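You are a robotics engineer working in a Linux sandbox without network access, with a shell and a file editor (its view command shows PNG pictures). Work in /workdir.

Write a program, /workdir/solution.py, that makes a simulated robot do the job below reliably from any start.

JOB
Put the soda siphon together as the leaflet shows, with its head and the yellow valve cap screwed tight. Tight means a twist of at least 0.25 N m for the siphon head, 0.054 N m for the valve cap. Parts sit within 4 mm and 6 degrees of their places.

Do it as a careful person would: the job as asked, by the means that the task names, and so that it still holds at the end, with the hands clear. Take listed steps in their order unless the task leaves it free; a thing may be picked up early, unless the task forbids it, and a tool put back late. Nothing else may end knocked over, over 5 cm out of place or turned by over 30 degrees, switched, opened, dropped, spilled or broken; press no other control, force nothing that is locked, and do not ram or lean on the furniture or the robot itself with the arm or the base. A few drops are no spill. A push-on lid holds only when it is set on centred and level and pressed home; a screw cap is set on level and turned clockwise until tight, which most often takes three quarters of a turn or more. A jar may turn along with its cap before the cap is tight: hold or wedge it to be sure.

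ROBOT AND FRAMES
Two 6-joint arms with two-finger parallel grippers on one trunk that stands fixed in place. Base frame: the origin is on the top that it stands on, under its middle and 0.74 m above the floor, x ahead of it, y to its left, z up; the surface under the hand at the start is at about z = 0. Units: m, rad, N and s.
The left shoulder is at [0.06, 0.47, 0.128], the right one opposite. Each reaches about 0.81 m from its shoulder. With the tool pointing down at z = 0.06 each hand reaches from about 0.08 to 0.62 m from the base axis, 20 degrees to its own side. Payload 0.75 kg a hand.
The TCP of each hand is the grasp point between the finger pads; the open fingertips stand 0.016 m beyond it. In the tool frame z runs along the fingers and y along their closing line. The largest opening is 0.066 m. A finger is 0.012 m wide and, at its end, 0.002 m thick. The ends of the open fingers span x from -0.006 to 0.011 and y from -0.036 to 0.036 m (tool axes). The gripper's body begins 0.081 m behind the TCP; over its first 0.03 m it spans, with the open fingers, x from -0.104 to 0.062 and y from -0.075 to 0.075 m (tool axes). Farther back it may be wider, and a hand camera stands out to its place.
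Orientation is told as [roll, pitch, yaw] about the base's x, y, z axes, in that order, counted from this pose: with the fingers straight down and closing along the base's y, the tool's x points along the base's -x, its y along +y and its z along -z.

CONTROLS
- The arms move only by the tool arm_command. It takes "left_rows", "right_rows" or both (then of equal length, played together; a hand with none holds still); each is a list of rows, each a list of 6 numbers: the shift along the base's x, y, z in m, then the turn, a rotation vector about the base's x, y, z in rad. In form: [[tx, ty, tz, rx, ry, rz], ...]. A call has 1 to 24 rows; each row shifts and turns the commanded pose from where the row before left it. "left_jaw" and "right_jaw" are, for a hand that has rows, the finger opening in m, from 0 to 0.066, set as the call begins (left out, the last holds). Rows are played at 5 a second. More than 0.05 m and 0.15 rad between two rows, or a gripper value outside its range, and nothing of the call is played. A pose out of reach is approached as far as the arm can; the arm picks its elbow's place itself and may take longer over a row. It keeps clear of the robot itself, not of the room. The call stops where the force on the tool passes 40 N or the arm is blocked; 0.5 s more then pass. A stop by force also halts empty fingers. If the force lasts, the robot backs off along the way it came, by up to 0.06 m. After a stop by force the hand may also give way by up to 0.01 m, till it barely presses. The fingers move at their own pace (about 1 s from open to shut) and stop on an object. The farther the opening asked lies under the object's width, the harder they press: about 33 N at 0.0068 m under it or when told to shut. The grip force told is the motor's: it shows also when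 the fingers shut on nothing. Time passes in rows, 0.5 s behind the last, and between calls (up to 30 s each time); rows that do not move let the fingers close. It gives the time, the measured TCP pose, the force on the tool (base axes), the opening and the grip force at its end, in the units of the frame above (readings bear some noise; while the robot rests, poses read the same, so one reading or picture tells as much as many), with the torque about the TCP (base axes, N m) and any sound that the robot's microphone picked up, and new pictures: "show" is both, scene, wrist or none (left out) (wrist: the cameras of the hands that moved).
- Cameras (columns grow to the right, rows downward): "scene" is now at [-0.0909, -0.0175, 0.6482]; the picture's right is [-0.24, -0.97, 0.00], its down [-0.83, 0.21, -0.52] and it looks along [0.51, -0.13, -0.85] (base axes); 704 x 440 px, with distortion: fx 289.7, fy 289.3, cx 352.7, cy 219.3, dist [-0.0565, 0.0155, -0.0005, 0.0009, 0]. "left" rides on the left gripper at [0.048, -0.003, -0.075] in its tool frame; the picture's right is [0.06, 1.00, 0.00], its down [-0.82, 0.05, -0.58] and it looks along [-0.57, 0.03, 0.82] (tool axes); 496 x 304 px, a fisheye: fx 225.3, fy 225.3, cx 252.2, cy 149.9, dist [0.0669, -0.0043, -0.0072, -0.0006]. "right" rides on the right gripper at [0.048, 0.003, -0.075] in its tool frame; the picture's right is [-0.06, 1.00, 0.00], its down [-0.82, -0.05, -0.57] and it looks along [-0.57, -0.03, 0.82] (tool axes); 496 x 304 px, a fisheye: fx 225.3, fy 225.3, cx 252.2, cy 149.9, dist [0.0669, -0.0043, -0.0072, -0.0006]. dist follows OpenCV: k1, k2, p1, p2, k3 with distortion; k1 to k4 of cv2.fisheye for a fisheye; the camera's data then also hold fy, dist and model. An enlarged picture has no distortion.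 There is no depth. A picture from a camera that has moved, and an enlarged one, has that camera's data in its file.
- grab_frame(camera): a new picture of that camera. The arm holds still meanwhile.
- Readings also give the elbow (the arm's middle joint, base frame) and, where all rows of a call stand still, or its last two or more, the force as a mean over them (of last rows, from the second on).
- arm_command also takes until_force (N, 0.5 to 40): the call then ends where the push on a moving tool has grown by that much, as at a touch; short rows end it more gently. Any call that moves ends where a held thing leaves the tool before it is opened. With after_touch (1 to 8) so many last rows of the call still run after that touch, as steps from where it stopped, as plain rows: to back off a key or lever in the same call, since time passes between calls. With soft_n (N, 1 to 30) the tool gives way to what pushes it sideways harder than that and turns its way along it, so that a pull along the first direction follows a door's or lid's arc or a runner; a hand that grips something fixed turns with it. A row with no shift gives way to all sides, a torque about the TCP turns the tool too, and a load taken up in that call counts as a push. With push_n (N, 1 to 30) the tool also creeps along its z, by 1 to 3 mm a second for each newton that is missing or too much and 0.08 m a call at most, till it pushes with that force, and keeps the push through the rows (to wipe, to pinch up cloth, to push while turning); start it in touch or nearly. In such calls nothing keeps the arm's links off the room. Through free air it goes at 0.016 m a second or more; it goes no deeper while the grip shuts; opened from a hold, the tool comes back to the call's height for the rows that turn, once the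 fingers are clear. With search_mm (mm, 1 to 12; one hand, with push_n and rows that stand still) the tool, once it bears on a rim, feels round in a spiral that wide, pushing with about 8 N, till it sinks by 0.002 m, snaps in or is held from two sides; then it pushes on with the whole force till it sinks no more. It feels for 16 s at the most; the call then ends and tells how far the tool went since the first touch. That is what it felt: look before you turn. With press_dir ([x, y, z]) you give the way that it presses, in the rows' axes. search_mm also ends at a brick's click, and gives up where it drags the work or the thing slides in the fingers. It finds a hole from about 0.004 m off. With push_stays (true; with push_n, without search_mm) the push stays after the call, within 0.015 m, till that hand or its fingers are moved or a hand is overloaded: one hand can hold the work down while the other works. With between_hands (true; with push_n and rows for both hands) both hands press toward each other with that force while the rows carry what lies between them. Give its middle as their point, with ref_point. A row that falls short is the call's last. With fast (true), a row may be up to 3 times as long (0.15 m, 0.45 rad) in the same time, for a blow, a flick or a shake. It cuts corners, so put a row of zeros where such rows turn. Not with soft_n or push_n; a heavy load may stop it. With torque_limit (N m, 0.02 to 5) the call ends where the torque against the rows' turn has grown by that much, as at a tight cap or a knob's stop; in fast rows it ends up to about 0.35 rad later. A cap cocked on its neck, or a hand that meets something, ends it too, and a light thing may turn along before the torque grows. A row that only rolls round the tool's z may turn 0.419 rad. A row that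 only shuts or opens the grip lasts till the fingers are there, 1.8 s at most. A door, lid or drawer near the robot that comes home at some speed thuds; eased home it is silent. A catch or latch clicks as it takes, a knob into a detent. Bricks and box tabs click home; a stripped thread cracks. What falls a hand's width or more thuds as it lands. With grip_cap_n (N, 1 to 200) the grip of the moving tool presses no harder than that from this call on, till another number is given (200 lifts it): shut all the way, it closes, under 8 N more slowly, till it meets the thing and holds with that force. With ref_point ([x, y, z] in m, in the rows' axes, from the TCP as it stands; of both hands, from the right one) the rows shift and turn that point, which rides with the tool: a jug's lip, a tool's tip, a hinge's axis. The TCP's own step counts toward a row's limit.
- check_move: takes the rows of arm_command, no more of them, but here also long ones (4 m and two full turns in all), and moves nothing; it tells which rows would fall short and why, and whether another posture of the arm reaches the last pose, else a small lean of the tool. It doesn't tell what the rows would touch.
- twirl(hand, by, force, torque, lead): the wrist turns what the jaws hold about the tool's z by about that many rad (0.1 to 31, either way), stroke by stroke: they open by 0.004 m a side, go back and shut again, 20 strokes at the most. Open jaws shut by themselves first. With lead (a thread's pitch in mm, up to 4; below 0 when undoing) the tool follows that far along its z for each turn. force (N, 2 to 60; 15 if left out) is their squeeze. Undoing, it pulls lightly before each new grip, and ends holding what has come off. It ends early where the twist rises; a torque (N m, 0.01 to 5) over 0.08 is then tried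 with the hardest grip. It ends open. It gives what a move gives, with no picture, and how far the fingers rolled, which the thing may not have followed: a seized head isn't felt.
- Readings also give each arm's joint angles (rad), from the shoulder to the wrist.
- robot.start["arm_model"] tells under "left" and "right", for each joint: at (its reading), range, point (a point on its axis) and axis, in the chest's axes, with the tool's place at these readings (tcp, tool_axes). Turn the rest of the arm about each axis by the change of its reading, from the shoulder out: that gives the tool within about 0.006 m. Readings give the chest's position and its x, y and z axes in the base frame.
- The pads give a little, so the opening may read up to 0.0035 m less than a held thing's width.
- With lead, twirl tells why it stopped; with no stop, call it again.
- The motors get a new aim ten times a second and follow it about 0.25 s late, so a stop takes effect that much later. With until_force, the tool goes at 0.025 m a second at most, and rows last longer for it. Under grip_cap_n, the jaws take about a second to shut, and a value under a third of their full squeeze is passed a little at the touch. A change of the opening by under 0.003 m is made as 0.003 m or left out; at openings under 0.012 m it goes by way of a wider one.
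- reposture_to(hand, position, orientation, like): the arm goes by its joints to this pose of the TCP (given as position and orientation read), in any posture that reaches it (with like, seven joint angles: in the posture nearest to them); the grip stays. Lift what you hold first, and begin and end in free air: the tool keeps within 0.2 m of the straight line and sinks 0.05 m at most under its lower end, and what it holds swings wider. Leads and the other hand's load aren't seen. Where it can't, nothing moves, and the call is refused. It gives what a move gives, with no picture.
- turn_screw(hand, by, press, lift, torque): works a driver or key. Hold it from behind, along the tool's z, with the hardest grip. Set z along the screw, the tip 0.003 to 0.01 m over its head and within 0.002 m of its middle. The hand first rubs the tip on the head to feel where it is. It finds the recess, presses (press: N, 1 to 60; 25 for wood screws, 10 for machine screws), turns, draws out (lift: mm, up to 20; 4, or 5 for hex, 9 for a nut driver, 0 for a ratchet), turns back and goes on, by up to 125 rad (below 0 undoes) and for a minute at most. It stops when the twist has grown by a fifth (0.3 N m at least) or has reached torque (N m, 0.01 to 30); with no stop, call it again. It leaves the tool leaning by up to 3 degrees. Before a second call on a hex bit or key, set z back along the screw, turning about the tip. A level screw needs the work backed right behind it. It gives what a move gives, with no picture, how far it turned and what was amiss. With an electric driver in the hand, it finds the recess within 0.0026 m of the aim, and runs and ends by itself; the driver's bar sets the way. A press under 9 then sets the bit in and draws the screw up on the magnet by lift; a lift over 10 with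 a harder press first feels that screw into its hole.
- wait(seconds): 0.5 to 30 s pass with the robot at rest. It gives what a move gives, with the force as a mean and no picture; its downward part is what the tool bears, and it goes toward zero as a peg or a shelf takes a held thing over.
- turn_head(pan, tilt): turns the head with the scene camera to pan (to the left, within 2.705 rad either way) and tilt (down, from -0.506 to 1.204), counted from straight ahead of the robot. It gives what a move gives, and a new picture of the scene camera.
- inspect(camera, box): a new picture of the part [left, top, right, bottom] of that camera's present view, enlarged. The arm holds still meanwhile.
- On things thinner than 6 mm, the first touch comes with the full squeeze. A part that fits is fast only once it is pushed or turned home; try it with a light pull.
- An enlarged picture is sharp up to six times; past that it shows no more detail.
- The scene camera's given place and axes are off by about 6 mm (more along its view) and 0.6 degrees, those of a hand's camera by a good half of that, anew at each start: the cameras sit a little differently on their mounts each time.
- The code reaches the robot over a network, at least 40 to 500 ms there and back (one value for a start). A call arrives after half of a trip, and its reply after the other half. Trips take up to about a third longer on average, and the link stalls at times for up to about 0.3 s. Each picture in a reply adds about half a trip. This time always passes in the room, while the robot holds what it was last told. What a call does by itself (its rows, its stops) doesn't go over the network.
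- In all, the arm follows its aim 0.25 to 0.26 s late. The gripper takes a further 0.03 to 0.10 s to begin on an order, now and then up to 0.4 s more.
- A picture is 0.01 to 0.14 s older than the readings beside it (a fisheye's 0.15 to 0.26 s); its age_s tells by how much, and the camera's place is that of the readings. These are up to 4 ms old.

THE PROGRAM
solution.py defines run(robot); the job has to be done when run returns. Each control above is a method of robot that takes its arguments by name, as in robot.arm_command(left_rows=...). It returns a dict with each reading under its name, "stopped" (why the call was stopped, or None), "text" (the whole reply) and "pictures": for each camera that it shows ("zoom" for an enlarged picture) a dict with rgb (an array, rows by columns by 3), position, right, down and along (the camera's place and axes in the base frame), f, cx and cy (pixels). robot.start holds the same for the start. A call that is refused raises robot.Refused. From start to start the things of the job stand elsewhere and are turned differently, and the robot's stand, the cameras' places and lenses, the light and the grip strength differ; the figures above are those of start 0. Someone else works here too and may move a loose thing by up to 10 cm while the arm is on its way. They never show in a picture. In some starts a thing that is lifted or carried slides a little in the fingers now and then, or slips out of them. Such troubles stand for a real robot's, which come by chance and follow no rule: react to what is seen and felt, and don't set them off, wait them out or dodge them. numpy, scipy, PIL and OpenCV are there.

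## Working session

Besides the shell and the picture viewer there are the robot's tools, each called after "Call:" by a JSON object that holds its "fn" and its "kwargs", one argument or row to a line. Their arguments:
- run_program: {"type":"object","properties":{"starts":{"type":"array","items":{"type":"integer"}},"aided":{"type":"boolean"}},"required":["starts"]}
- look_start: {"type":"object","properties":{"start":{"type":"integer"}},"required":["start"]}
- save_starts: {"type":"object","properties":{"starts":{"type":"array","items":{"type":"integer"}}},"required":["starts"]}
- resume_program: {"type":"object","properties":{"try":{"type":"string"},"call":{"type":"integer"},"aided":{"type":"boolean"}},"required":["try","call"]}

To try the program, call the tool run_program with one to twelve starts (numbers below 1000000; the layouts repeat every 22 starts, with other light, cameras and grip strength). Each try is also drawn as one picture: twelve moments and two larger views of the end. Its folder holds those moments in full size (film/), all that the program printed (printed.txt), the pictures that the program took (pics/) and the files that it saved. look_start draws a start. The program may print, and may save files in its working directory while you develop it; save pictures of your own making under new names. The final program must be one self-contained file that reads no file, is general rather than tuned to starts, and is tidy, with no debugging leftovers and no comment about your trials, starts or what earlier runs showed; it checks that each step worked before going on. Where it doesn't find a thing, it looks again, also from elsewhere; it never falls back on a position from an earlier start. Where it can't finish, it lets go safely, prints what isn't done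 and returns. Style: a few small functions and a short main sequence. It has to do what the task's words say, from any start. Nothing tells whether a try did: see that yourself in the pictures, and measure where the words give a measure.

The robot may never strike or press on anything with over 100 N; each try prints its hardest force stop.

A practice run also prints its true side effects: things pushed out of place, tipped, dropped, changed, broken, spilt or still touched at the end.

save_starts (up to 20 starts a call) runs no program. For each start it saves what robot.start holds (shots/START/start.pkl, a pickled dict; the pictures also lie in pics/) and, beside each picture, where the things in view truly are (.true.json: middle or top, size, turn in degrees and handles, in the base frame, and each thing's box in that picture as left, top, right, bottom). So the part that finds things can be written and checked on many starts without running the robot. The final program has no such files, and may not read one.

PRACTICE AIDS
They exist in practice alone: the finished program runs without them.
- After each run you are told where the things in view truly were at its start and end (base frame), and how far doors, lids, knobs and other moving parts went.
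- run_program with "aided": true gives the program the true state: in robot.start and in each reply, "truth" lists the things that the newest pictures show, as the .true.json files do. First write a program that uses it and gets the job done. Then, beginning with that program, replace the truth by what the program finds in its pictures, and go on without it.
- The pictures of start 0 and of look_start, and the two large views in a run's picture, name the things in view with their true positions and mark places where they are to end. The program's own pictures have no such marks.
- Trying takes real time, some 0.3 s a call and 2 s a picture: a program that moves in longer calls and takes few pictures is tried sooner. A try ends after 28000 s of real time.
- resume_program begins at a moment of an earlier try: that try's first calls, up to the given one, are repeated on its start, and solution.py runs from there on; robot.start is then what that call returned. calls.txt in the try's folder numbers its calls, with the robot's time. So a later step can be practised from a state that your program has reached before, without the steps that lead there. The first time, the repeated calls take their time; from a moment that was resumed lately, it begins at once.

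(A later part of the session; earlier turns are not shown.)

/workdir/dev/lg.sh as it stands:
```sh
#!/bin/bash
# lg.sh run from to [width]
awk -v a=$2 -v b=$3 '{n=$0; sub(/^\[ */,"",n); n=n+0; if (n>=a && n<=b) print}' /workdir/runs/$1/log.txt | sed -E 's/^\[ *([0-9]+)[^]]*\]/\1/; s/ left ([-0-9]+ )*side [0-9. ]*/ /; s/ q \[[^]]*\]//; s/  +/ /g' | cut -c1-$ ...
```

```bash
cd /workdir; n=$(grep -E "FORCED DROP sealing" runs/033_start714/log.txt | sed -E 's/^\[ *([0-9]+).*/\1/'); dev/lg.sh 033_start714 $n 560 235 | grep -vE "AFRESH, s\.(tub|hea|cap|sle)" | sed -E 's/locate .*\(array/locate (/; s/off\[.*//' | head -90
```

```text
261 left jaws 0.0 {} -> 0.0 23.4
261 FORCED DROP sealing ring [226. 195. 84.]
261 left move by [ -16. -200. 207.] to [136. -91. 283.] err [ 91.8 275.8 -181.7] [35.7 7.3 -5.3] w 0.0
261 SETBACK forced drop
264 left move by [ 42. 265. 168.] to [270. 450. 270.] err [-0.3 -1.7 -2.5] [0.1 0.3 0.2] w 0.0
283 locate s.rin 13/187 d4.3/15, s.rin 10/197 d1.9/15, s.rin 12/189 d4.9/15, s.rin 9/198 d1.1/15, s.rin 6/104 d3.7/15, s.rin 12/191 d0.9/15, s.rin 10/201 d1.1/15, s.rin 7/171 d0.5/15, s.rin 10/175 d2.6/15, s.rin 11/187 d2.9/15, s.rin 7
285 grip sealing ring l62M3 up [-1. 0. 0.]
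286 left jaws 0.065 {} -> 0.0653 0.0
288 left move by [-123. -116. -185.] to [147. 332. 84.] err [1.1 0.1 2.7] [-0.6 -0.3 -0.1] w 0.0653
290 see l.rin 69/149 d2.2/21 | [-13.8 474.5 17.5] tilt [-62.2 -64.9] 
298 left glide by [-13.9 25.4 -39.8] err [-0.3 -1. 0.3] [-0. -0.1 -0.3] F [0.7, -0.5, -2.1] w 0.0653
300 see l.rin 67/190 d0.5/7 | [-14.1 474.3 17.5] tilt [-62. -65.] 
304 !! arm_command None ["left hand out of reach, approached as far as the arm can: row 1 (row 1: the arm would meet the robot's body; short by 0.004 m and 0.0 rad)"]
305 !! arm_command None ["left hand out of reach, approached as far as the arm can: row 1 (row 1: the arm would meet the robot's body; short by 0.004 m and 0.0 rad)"]
306 left glide by [ -7. 16.2 -23.7] err [ 4.7 -11.2 22.2] [ 0.6 -0.2 0. ] F [-0.3, 2.8, -3.4] w 0.0653
306 SETBACK the hand does not get to the sealing ring
310 left move by [137. 90. 224.] to [270. 450. 270.] err [ 2.1 -5.3 6.2] [0.6 1.6 0.1] w 0.0653
318 see AFRESH, s.rin 73/129 d1.9/28 | [-13.8 474.3 17.5] tilt [-62.3 -64.8]
320 grip sealing ring l70M3 up [-1. 0. 0.]
321 left jaws 0.065 {} -> 0.0653 0.1
324 left move by [-121. -117. -199.] to [150. 328. 77.] err [ 0.9 -0. 3.9] [-0.2 -0.1 0.1] w 0.0653
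326 see l.rin 66/220 d1.3/20 | [-13.7 474.1 17.5] tilt [-62.1 -64.9] 
334 left glide by [-16.5 28.7 -35. ] err [0. 0.3 0.1] [0.3 0. 0. ] F [1.1, -0.9, -2.3] w 0.0653
336 see l.rin 66/251 d0.9/7 | [-14.5 474.4 17.5] tilt [-65.6 -62. ] 
343 !! arm_command None ["left hand out of reach, approached as far as the arm can: row 1 (row 1: the arm would meet the robot's body; short by 0.004 m and 0.0 rad)"]
344 !! arm_command None ["left hand out of reach, approached as far as the arm can: row 1 (row 1: the arm would meet the robot's body; short by 0.004 m and 0.0 rad)"]
345 !! arm_command None ["left hand out of reach, approached as far as the arm can: row 1 (row 1: the arm would meet the robot's body; short by 0.004 m and 0.0 rad)"]
346 left glide by [-11.2 18.1 -18.2] err [ 5.4 -7. 9.2] [ 0.9 0.6 -0.4] F [-1.5, 3.2, -2.0] w 0.0653
346 SETBACK the hand does not get to the sealing ring
348 left jaws 0.066 {} -> 0.0653 0.2
349 left move by [ 15. -30. 30.] to [144. 337. 68.] err [ 5.5 -7.3 9.3] [ 0.5 0.5 -0.4] w 0.0653
352 left move by [121. 120. 193.] to [270. 450. 270.] err [ 0.2 -0.1 -5.7] [-0.2 -0. -0.2] w 0.0653
360 see AFRESH, s.rin 76/138 d1.5/28 | [-14.1 474.3 17.5] tilt [-62.3 -64.9]
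362 grip sealing ring l77M3 up [-1. 0. 0.]
363 left jaws 0.065 {} -> 0.0653 0.1
364 left move by [-111. -108. -182.] to [159. 342. 84.] err [-0.4 0.2 3.1] [-0.9 -0.6 0.5] w 0.0653
366 see l.rin 68/158 d1.9/21 | [-14.1 474.5 17.5] tilt [-62. -65.] 
373 left glide by [-19.4 20.2 -40.4] err [-0.1 -0.2 1. ] [0.2 0.2 0. ] F [1.1, -0.6, -2.1] w 0.0653
375 see l.rin 69/195 d0.4/7 | [-14. 474.4 17.5] tilt [-62. -64.9] 
384 left glide by [-12. 11.9 -24.4] err [0. 0.2 0.5] [ 0. 0.1 -0.1] F [0.3, -1.1, -2.2] w 0.0653
386 see l.rin 78/186 d0.1/6 | [-14.1 474.3 17.5] tilt [-62. -64.9] 
386 left glide by [-0.1 -0.3 -0.7] err [0.1 0.3 0.7] [-0.1 0. -0.1] left side F [0.5, -1.2, -1.6] w 0.0653
387 left jaws 0.0 {'grip_cap_n': 8} -> 0.0327 5.1
389 !! arm_command stopped in row 1 (left hand): the held thing left the tool; the commanded pose is now the measured one ['stopped in row 1 (left hand): the held thing left the tool; the commanded pose is now the measured one']
389 SETBACK the left arm was stopped (stopped in row 1 (left hand): the held thing left the tool; the commanded pose is now the measured one)
391 see l.rin 25/104 d9.2/8, l.rin 25/104 d9.2/8 | [-14.5 470.7 31.7] tilt [-61.7 -66.3] 
393 see AFRESH, l.rin 70/82 d13.8/13 | [-13. 478.7 23. ] tilt [-66. -64.6] 
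397 left move by [140. 81. 232.] to [270. 450. 270.] err [ 0.1 0.1 -4. ] [-0. 1.3 0. ] w 0.0
416 locate s.rin 10/189 d3.6/15, s.rin 7/221 d1.3/15, s.rin 10/196 d5.4/15, s.rin 12/188 d0.8/15, s.rin 10/189 d5.4/15, s.rin 11/185 d3.4/15, s.rin 8/128 d1.6/15, s.rin 8/176 d0.7/15, s.rin 9/186 d0.7/15, s.rin 10/181 d2.8/15, s.rin 75
418 grip sealing ring l93M3 up [-1. 0. 0.]
419 left jaws 0.065 {} -> 0.0651 0.2
420 left move by [-103. -96. -184.] to [166. 354. 84.] err [-1.6 0.5 3.3] [-0.6 -0.5 0.3] w 0.0651
422 see l.rin 70/133 d0.6/28 | [-13.9 479.8 17.5] tilt [-64.1 -63. ] 
430 left glide by [-21. 15.3 -40.7] err [ 0.3 -0.1 0.2] [0.2 0.2 0.2] F [0.8, -0.1, 0.7] w 0.0651
432 see l.rin 71/190 d0.3/7 | [-14. 479.7 17.5] tilt [-64.1 -62.9] 
441 left glide by [-14.4 9.4 -23.5] err [-0. 0.2 -0.1] [ 0.1 -0.1 0.2] F [1.8, -1.2, -1.9] w 0.0651
443 see l.rin 72/178 d0.1/6 | [-14. 479.7 17.5] tilt [-64.2 -62.9] 
443 left glide by [ 0. -0.2 0. ] err [-0. 0.2 -0. ] [ 0.1 -0.1 0.2] left side F [2.6, -1.3, -2.5] w 0.0651
444 left jaws 0.0 {'grip_cap_n': 8} -> 0.0321 5.4
446 !! arm_command None ["left hand out of reach, approached as far as the arm can: row 1 (row 1: the arm would meet the robot's body; short by 0.004 m and 0.0 rad)"]
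447 !! arm_command None ["left hand out of reach, approached as far as the arm can: row 1 (row 1: the arm would meet the robot's body; short by 0.007 m and 0.0 rad)"]
448 !! arm_command None ["left hand out of reach, approached as far as the arm can: row 1 (row 1: the arm would meet the robot's body; short by 0.006 m and 0.017 rad)"]
449 left glide by [ 0. 0. 15.] err [ -1.4 -4.9 -13.1] [-1.7 -0.8 1.1] F [0.4, -1.5, 8.3] w 0.0311
449 SETBACK the sealing ring does not come up
451 see l.rin 66/128 d0.8/8 | [-15.4 474.3 17.6] tilt [-66.1 -60.4] 
454 !! arm_command None ["left hand out of reach, approached as far as the arm can: row 1 (row 1: the arm would meet the robot's body; short by 0.003 m and 0.0 rad)"]
455 !! arm_command None ["left hand out of reach, approached as far as the arm can: row 1 (row 1: the arm would meet the robot's body; short by 0.008 m and 0.0 rad)"]
456 left glide by [ 0. 0. 18.] err [ 0. 0.8 -15.5] [-0.5 -0.7 0.4] F [1.5, -3.7, 12.6] w 0.0308
457 !! arm_command stopped in row 3 (left hand): the force on the tool passed its limit at 51 N (the readings are from after the stop); the commanded pose is now the measured one ['stopped in row 3 (left hand): the force on the tool pa
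457 left move by [142. 74. 243.] to [270. 450. 270.] err [-141.3 -76.8 -252. ] [ 1.4 35.6 -49.2] w 0.0305
457 SETBACK the left arm was stopped (stopped in row 3 (left hand): the force on the tool passed its limit at 51 N (the readings are from after the stop); the commanded pose is now the measured one)
459 see l.rin 42/159 d7.3/5, l.rin 42/159 d7.3/5 | [-14.8 472.5 10.9] tilt [-65.9 -62.7] 
461 see AFRESH, l.rin 56/119 d7.7/13 | [-13.6 473.4 17.4] tilt [-65.9 -60.1] 
466 left glide by [ 0. 0. 18.] err [ 0.2 -0.2 -0.3] [-0.3 -0. -0.1] F [-1.2, -0.9, -1.6] w 0.0308
469 left move by [141. 77. 234.] to [270. 450. 270.] err [-1.2 0.4 -3.6] [-0.3 1.5 -0.2] w 0.0305
480 left move by [-133. -543. -11.] to [136. -93. 255.] err [-32.5 10. 55.2] [-6.1 0.6 -5. ] w 0.0305
480 SETBACK the left arm was stopped (it fell short or its load slipped)
481 left glide by [0. 0. 0.] err [0. 0. 0.] [0. 0. 0.] left side F [-15.1, 6.2, 33.4] w 0.0305
482 left move by [166. 532. -41.] to [270. 450. 270.] err [ 104.1 -405.1 35.3] [ 112.8 -68.2 -113.1] w 0.0308
482 SETBACK the left arm was stopped (it fell short or its load slipped)
483 left glide by [0. 0. 0.] err [0. 0. 0.] [0. 0. 0.] left side F [2.5, -5.3, -2.1] w 0.0308
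486 left move by [-105. 404. -35.] to [270. 450. 270.] err [1.6 1.8 3. ] [0. 1.7 0.5] w 0.0305
487 left move by [ -4. -135. -195.] to [267. 317. 78.] err [-0.9 2.2 3.1] [-0.5 -1. -0.2] w 0.0305
503 left glide by [ 0.9 -2.2 -69.1] err [-0.5 -0.2 2.2] [-0.3 0.2 -0.3] F [-3.4, 3.5, 3.6] w 0.0308
504 left jaws 0.0498 {} -> 0.0494 0.0
505 left move by [ 29. -11. 49.] to [297. 309. 64.] err [ 0.6 -1.2 2.5] [-0.1 -0.5 -0.2] w 0.0497
506 left move by [-28. 142. 203.] to [270. 450. 270.] err [ 1. 0.5 -4. ] [-0.1 0.9 0.1] w 0.0497
525 locate s.rin 58/162 d31.9/15, s.rin 7/212 d2.8/15, s.rin 11/194 d4.3/15, s.rin 8/193 d1.2/15, s.rin 6/190 d1.2/15, s.rin 14/191 d1.5/15, s.rin 10/189 d1.0/15, s.rin 8/127 d2.1/15, s.rin 7/171 d11.9/15, s.rin 7/169 d3.6/15, s.rin 96
527 grip sealing ring l2@0.6 up [0. 0. 1.]
528 left jaws 0.065 {} -> 0.0645 0.1
```

View /workdir/runs/033_start714/film.png

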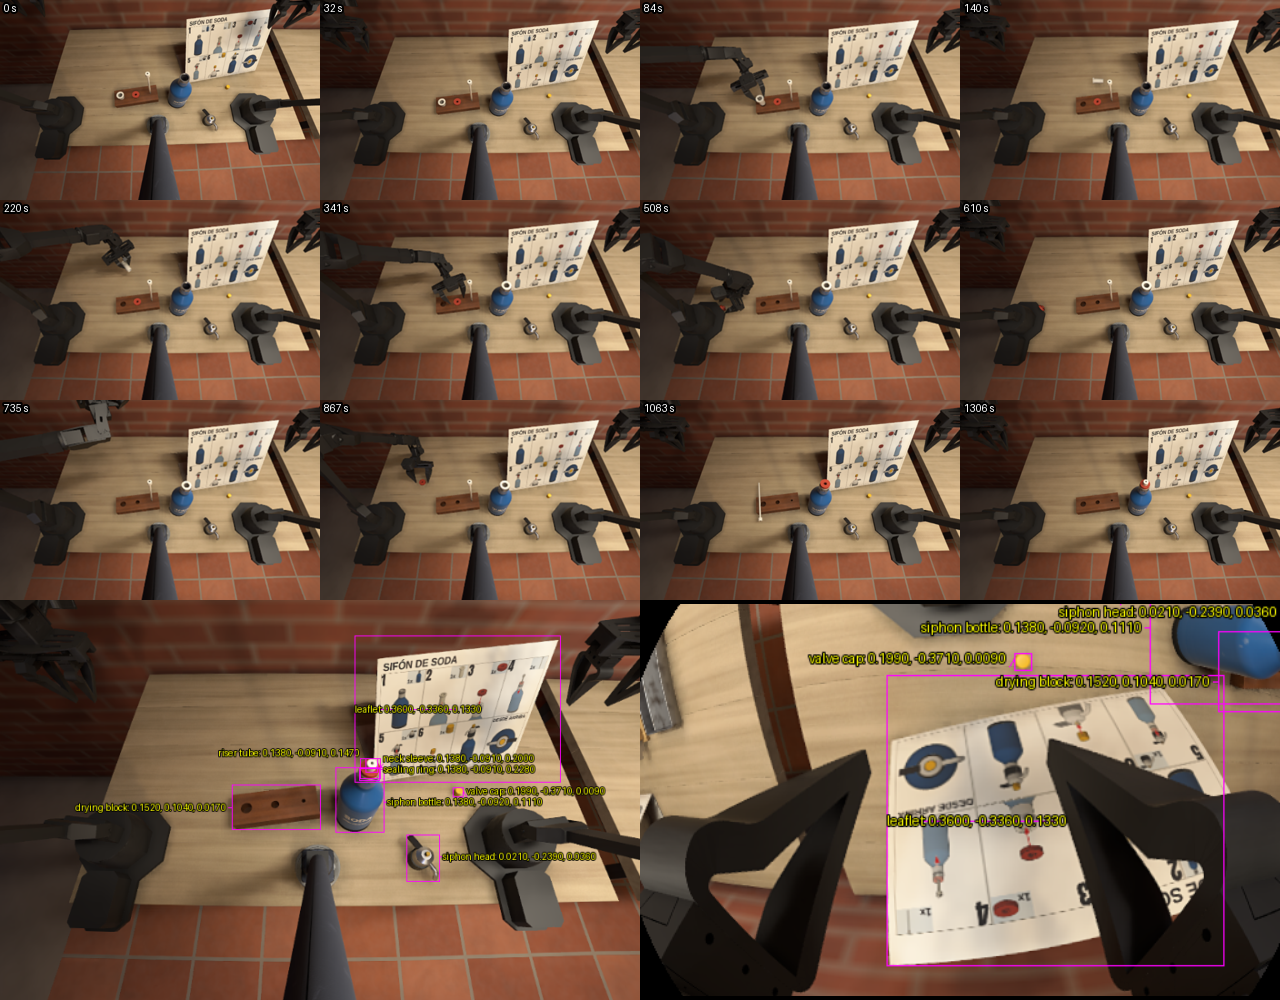

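```bash
cd /workdir && ls && wc -l src/*
```

```text
__pycache__
build.sh
dev
ev
mont.py
pics
runs
shots
solution.py
src
src_016
src_019
src_021
src_022
src_026
src_026pre
src_027
src_028
src_029
src_031
start0
v
  179 src/a_geom.py
  226 src/b_vision.py
  210 src/c_arm.py
  405 src/d_cell.py
  159 src/debug.py
  502 src/e_job.py
    3 src/t1.py
   20 src/t2.py
   18 src/t3.py
 1722 total
```

```bash
cd /workdir && cat src/c_arm.py
```

```text
# ---------------------------------------------------------------- arms

AXES = np.array([Z, Y, Y, Z, Y, Z])
LINKS = np.array([0*Z, 0.06*X + 0.3*Z, 0.3*Z, 0*Z, 0.2*Z, 0*Z])
LIMITS = np.array([[-3.054, -1.815, 0.035, -3.054, -1.833, -3.054], [3.054, 1.222, 3.107, 3.054, 2.199, 3.054]])
FINE = np.array([0.3*MM, 0.3*MM, 1*MM, 0.015, 0.015, 0.015])
OPEN, EMPTY = 0.066, 0.004

# The gripper in its tool frame (mm): a finger's y counts from its pad; balls are centre and radius.
FINGER_EDGES = np.array([[(17, 20, -25), (9, 1.55, 16)], [(6, 0, 16), (-1, 0, 16)], [(-1, 0, 16), (-23.3, 6.17, -45)]])
FINGER = np.array([(9, 0, 16), (9, 2, 16), (-1, 0, 16), (-1, 2, 16), (17, 0, -25), (17, 20, -25), (-8, 20, -25),
                   (22, 6, -80), (22, 40, -80), (-30, 6, -80), (-30, 40, -80), (-23.3, 6, -45)])
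FINGER_HULLS = Hull(FINGER), Hull(FINGER*[1, -1, 1])
FINGER_BALLS = np.array([(3, 2, 9, 7), (2, 10, -20, 15), (0, 20, -52, 22)])
HAND_HULLS = [Hull([*product(*spans)]) for spans in (((-22, 22), (-75, 75), (-72, -108)), ((-28, 28), (-28, 28), (-81, -230)),
                                                     ((-104, -40), (-23, 23), (-81, -125)), ((35, 62), (-9, 9), (-70, -100)))]
FOREARM_BALLS = np.array([(0, 0, z, 40) for z in (-60, -130, -200)])
HAND_BALLS = np.array([*((0, y, -90, 25) for y in (-58, -20, 20, 58)), (46, 0, -84, 22), (-82, 0, -102, 31), (-45, 0, -102, 28),
                       (0, 0, -125, 38), (0, 0, -170, 42), (0, 0, -210, 45)])


def placed(pose, balls):
    return np.array([(*pose(np.multiply(centre, MM)), radius*MM) for *centre, radius in balls])


def eased(count):
    """Fractions of a way, for that many rows at full pace, that start and end gently."""
    count = int(1.5*count) + 1
    return (1 - np.cos(np.pi*np.arange(1, count + 1)/count))/2


def lead(q, way):
    """How far ahead of the joints the aim has to be for them to move that way."""
    stretch = max(0., q[1] + 0.4)
    return (way*np.array([2.5, 9 + 14*stretch, 7, 4, 4, 2]) - [0, 6 + 30*stretch, 0, 0, 0, 0])*1e-3


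class Arm:
    """One arm. Its soft joints are steered one by one against their friction, and what its camera shows corrects
    its readings. Poses and `joints` are the best guess at the true ones; `q` and `aim` are as read and as told."""

    def __init__(self, robot, side):
        self.robot, self.side = robot, side
        self.shoulder = np.array([0.06, 0.47 if side == 'left' else -0.47, 0.128])
        self.offset, self.q, self.travelled = np.zeros(6), np.zeros(6), 0.
        self.camera, self.mount, self.load = Camera(robot, side, robot.start['pictures'][side], self), Pose(), None
        camera = self.camera.pose
        self.read(robot.start)
        self.aim, self.mount = self.solve(Pose(DOWN, self.pose.p)), self.pose.inv() @ camera

    @property
    def joints(self):
        return self.q + self.offset

    def frames(self, q):
        """The frames at the far ends of the six links; the last one is the tool's."""
        frames = [Pose(p=self.shoulder)]
        for angle, axis, link in zip(q, AXES, LINKS):
            R = frames[-1].R @ rotation(angle*axis)
            frames.append(Pose(R, frames[-1].p + R @ link))
        return frames[1:]

    def jacobian(self, q, point):
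        frames = self.frames(q)
        axes = np.array([frame.R @ axis for frame, axis in zip(frames, AXES)])
        return np.c_[np.cross(axes, point - [self.shoulder, *(frame.p for frame in frames[:5])]), axes].T

    def solve(self, pose):
        """The joint angles for a tool pose; for one out of reach, those of the stretched arm."""
        x, y, z = pose.p - norm(LINKS[4])*pose.z - self.shoulder
        upper, fore, kink = norm(LINKS[1]), norm(LINKS[2]), np.arctan2(LINKS[1, 0], LINKS[1, 2])
        bend = np.arccos(np.clip((x*x + y*y + z*z - upper**2 - fore**2)/(2*upper*fore), -1, 1))
        lean = np.arctan2(np.hypot(x, y), z) - np.arctan2(fore*np.sin(bend), upper + fore*np.cos(bend))
        W = (rotation(np.arctan2(y, x)*Z) @ rotation((lean + bend)*Y)).T @ pose.R
        return np.array([np.arctan2(y, x), lean - kink, bend + kink, np.arctan2(W[1, 2], W[0, 2]),
                         np.arccos(np.clip(W[2, 2], -1, 1)), np.arctan2(W[2, 1], -W[2, 0])])

    def read(self, reply):
        side = self.side
        tool = Pose(Rotation.from_euler('xyz', reply[side + '_orientation']).as_matrix() @ DOWN, reply[side + '_position'])
        q = np.delete(reply[side + '_joint angles'], 2)*([-1, 1, 1, -1, 1, -1] if side == 'left' else 1)
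        weights = np.r_[1, 1, 1, .15, .15, .15]
        J = weights[:, None]*self.jacobian(q, tool.p)
        q = q + np.linalg.solve(J.T @ J + 4e-4*np.eye(6), J.T @ (weights*(tool - self.frames(q)[-1])))
        self.q, self.travelled = q, self.travelled + norm(q - self.q)
        self.reply, self.width = reply, reply[side + '_grip_width']
        self.place()

    def place(self):
        self.pose = self.frames(self.joints)[-1]
        self.camera.pose = self.pose @ self.mount
        if self.load:
            self.load.follow()

    def bare(self, width):
        """A twin with empty fingers at that opening."""
        twin = copy(self)
        twin.load, twin.width = None, width
        return twin

    def blockers(self):
        fingers = [Body(hull, self.pose @ Pose(p=side*self.width/2*Y)) for hull, side in zip(FINGER_HULLS, (1, -1))]
        return fingers + [Body(hull, self.pose) for hull in HAND_HULLS]

    def balls(self, postures):
        """For each row of joint angles, the balls that cover forearm, hand and load."""
        finger = FINGER_BALLS + [0, self.width/2/MM, 0, 0]
        balls = np.vstack([HAND_BALLS, finger, finger*[1, -1, 1, 1]])*MM
        balls = np.vstack([balls, placed(self.load.local, self.load.balls)]) if self.load else balls
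        balls, riders = np.tile(np.vstack([FOREARM_BALLS*MM, balls]), (len(postures), 1, 1)), len(FOREARM_BALLS)
        for joint in range(5, -1, -1):
            turns = Rotation.from_rotvec(np.outer(postures[:, joint], -AXES[joint])).as_matrix()
            moved = balls[:, riders*(joint > 2):, :3]
            moved[:] = (moved + LINKS[joint]) @ turns
        return balls + np.r_[self.shoulder, 0]

    def send(self, aims, **options):
        """Plays joint aims as rows; gives whether all of them were played."""
        poses = [self.frames(self.aim)[-1]]
        for aim in np.clip(aims, *(LIMITS + [[0.02], [-0.02]])):
            step = self.frames(aim)[-1] - poses[-1]
            count = 1 + int(max(norm(step[:3])/0.04, norm(step[3:])/0.13, *np.abs(aim - self.aim)/0.13))
            poses += [self.frames(q)[-1] for q in np.linspace(self.aim, aim, count + 1)[1:]]
            self.aim = aim
        while rows := [(after - before).tolist() for before, after in zip(poses, poses[1:25])]:
            least, poses = self.width - 0.004 if self.load and not options else -1, poses[24:]
            self.read(self.robot.arm_command(**{self.side + '_rows': rows}, **options))
            astray = poses[1:] and norm(self.frames(self.q)[-1].p - poses[0].p) > 0.035
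            if self.reply['stopped'] or self.width < least or astray:
                self.aim = self.q + lead(self.q, 0)
                return False
        return True

    def drive(self, aims):
        if not self.send(aims):
            raise Setback(f'the {self.side} arm was stopped ({self.reply["stopped"] or "it fell short or its load slipped"})')

    def follow(self, path):
        """Moves along a path of joint angles, with the aim so far ahead of each joint as its friction needs."""
        path = np.vstack([self.q, path - self.offset])
        ways = np.clip(np.diff(path, axis=0)*len(path)/0.004, -1, 1)
        aims = [q + lead(q, way) for q, way in zip(path, [ways[0], *ways])]
        self.drive([*aims, aims[-1], path[-1] + lead(path[-1], 0)])
        self.aim = self.q + lead(self.q, 0)

    def line(self, start, goal, pace):
        """Joint angles along the straight way from joint angles to a tool pose, at pace (m a row)."""
        pose, path = self.frames(start)[-1], [start]
        step = goal - pose
        for share in eased(max(norm(step[:3]), norm(step[3:])/5)/pace):
            path.append(self.solve(pose.moved(share*step[:3], share*step[3:])))
        return np.unwrap(path, axis=0)[1:]

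    def move(self, goal, pace=0.008):
        self.follow(self.line(self.joints, goal, pace))

    def nudge(self, change, point, way):
        """One small step of a point; gives the joints' new ways. Shoulder and elbow only turn back where it pays."""
        J, options = self.jacobian(self.joints, point)/FINE[:, None], []
        for used in product([1], [1, 0], [1, 0], [1], [1], [1]):
            step = np.linalg.solve((J*used).T @ (J*used) + 400*np.eye(6), (J*used).T @ (change/FINE))
            options.append((norm(J @ step - change/FINE)**2 + 0.8*np.sum((used*(step*way <= 0))[1:3]), step))
        step = min(options, key=lambda option: option[0])[1]
        new_way = np.clip(way + step/[4e-3, 1e-6, 1e-6, 4e-3, 4e-3, 4e-3], -1, 1)
        self.drive([self.aim + step + lead(self.q + step, new_way) - lead(self.q, way)])
        return new_way

    def glide(self, goal, point=np.zeros(3), step=3*MM, give=9*MM):
        """Takes a point of the tool frame straight to its place in small, corrected steps.

        Ends early, and eases off, where something holds it back by `give`; gives the distance that is left."""
        along, way, slack = unit(goal(point) - self.pose(point)), np.zeros(6), self.aim - self.q - lead(self.q, 0)
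        for count in range(int(1.5*norm(goal(point) - self.pose(point))/step) + 9, -1, -1):
            error = np.r_[goal(point) - self.pose(point), (goal - self.pose)[3:]]
            strain = self.aim - self.q - lead(self.q, way) - slack
            there = norm(error/FINE) < 2.2
            if there or not count or norm(self.jacobian(self.joints, self.pose(point))[:3] @ strain) > give:
                break
            far = max(error[:3] @ along - step/2, 0)
            way = self.nudge(0.6*error + np.r_[along*(min(far, step) - 0.6*far), 0, 0, 0], self.pose(point), way)
        if way.any():
            self.drive([self.q + lead(self.q, 0) + slack + strain*(1 if there else 0.3)])
        return norm(goal(point) - self.pose(point))

    def roll(self, angle, pace, advance=0., **options):
        """Turns the wrist at pace (rad a row) while the tool goes ahead; gives whether it got all the way."""
        end = self.solve(self.frames(self.aim)[-1] @ Pose(p=advance*Z))
        end[5] = self.aim[5] + angle
        return self.send(np.linspace(self.aim, end, int(abs(angle)/pace) + 2)[1:], **options)

    def jaws(self, opening, **options):
        self.send([self.aim]*(2 + int(abs(opening - self.width)/0.012)), **{self.side + '_jaw': opening}, **options)

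    def calibrate(self):
        """Finds how the camera sits on the hand from where it sees the fingers."""
        matches, camera, tool = [], self.camera.pose, self.pose
        for opening in (0.03, OPEN):
            self.jaws(opening)
            edges = FINGER_EDGES + self.width/2/MM*Y
            fingers = Body(Shape(bars=[[(*edge, 0)] for edge in (*edges, *edges*[1, -1, 1])]), tool)
            self.camera.pose = camera
            match = search(self.camera.zoom(tool([0*Z]), 0.048), fingers, 0.012, 0.012)
            if match.score > SURE:
                matches.append(match._replace(body=fingers))
        for _ in range(2):
            adjust(matches, self.camera, camera, spread(0.004, 0.007))
        self.mount = tool.inv() @ self.camera.pose
        self.place()
```

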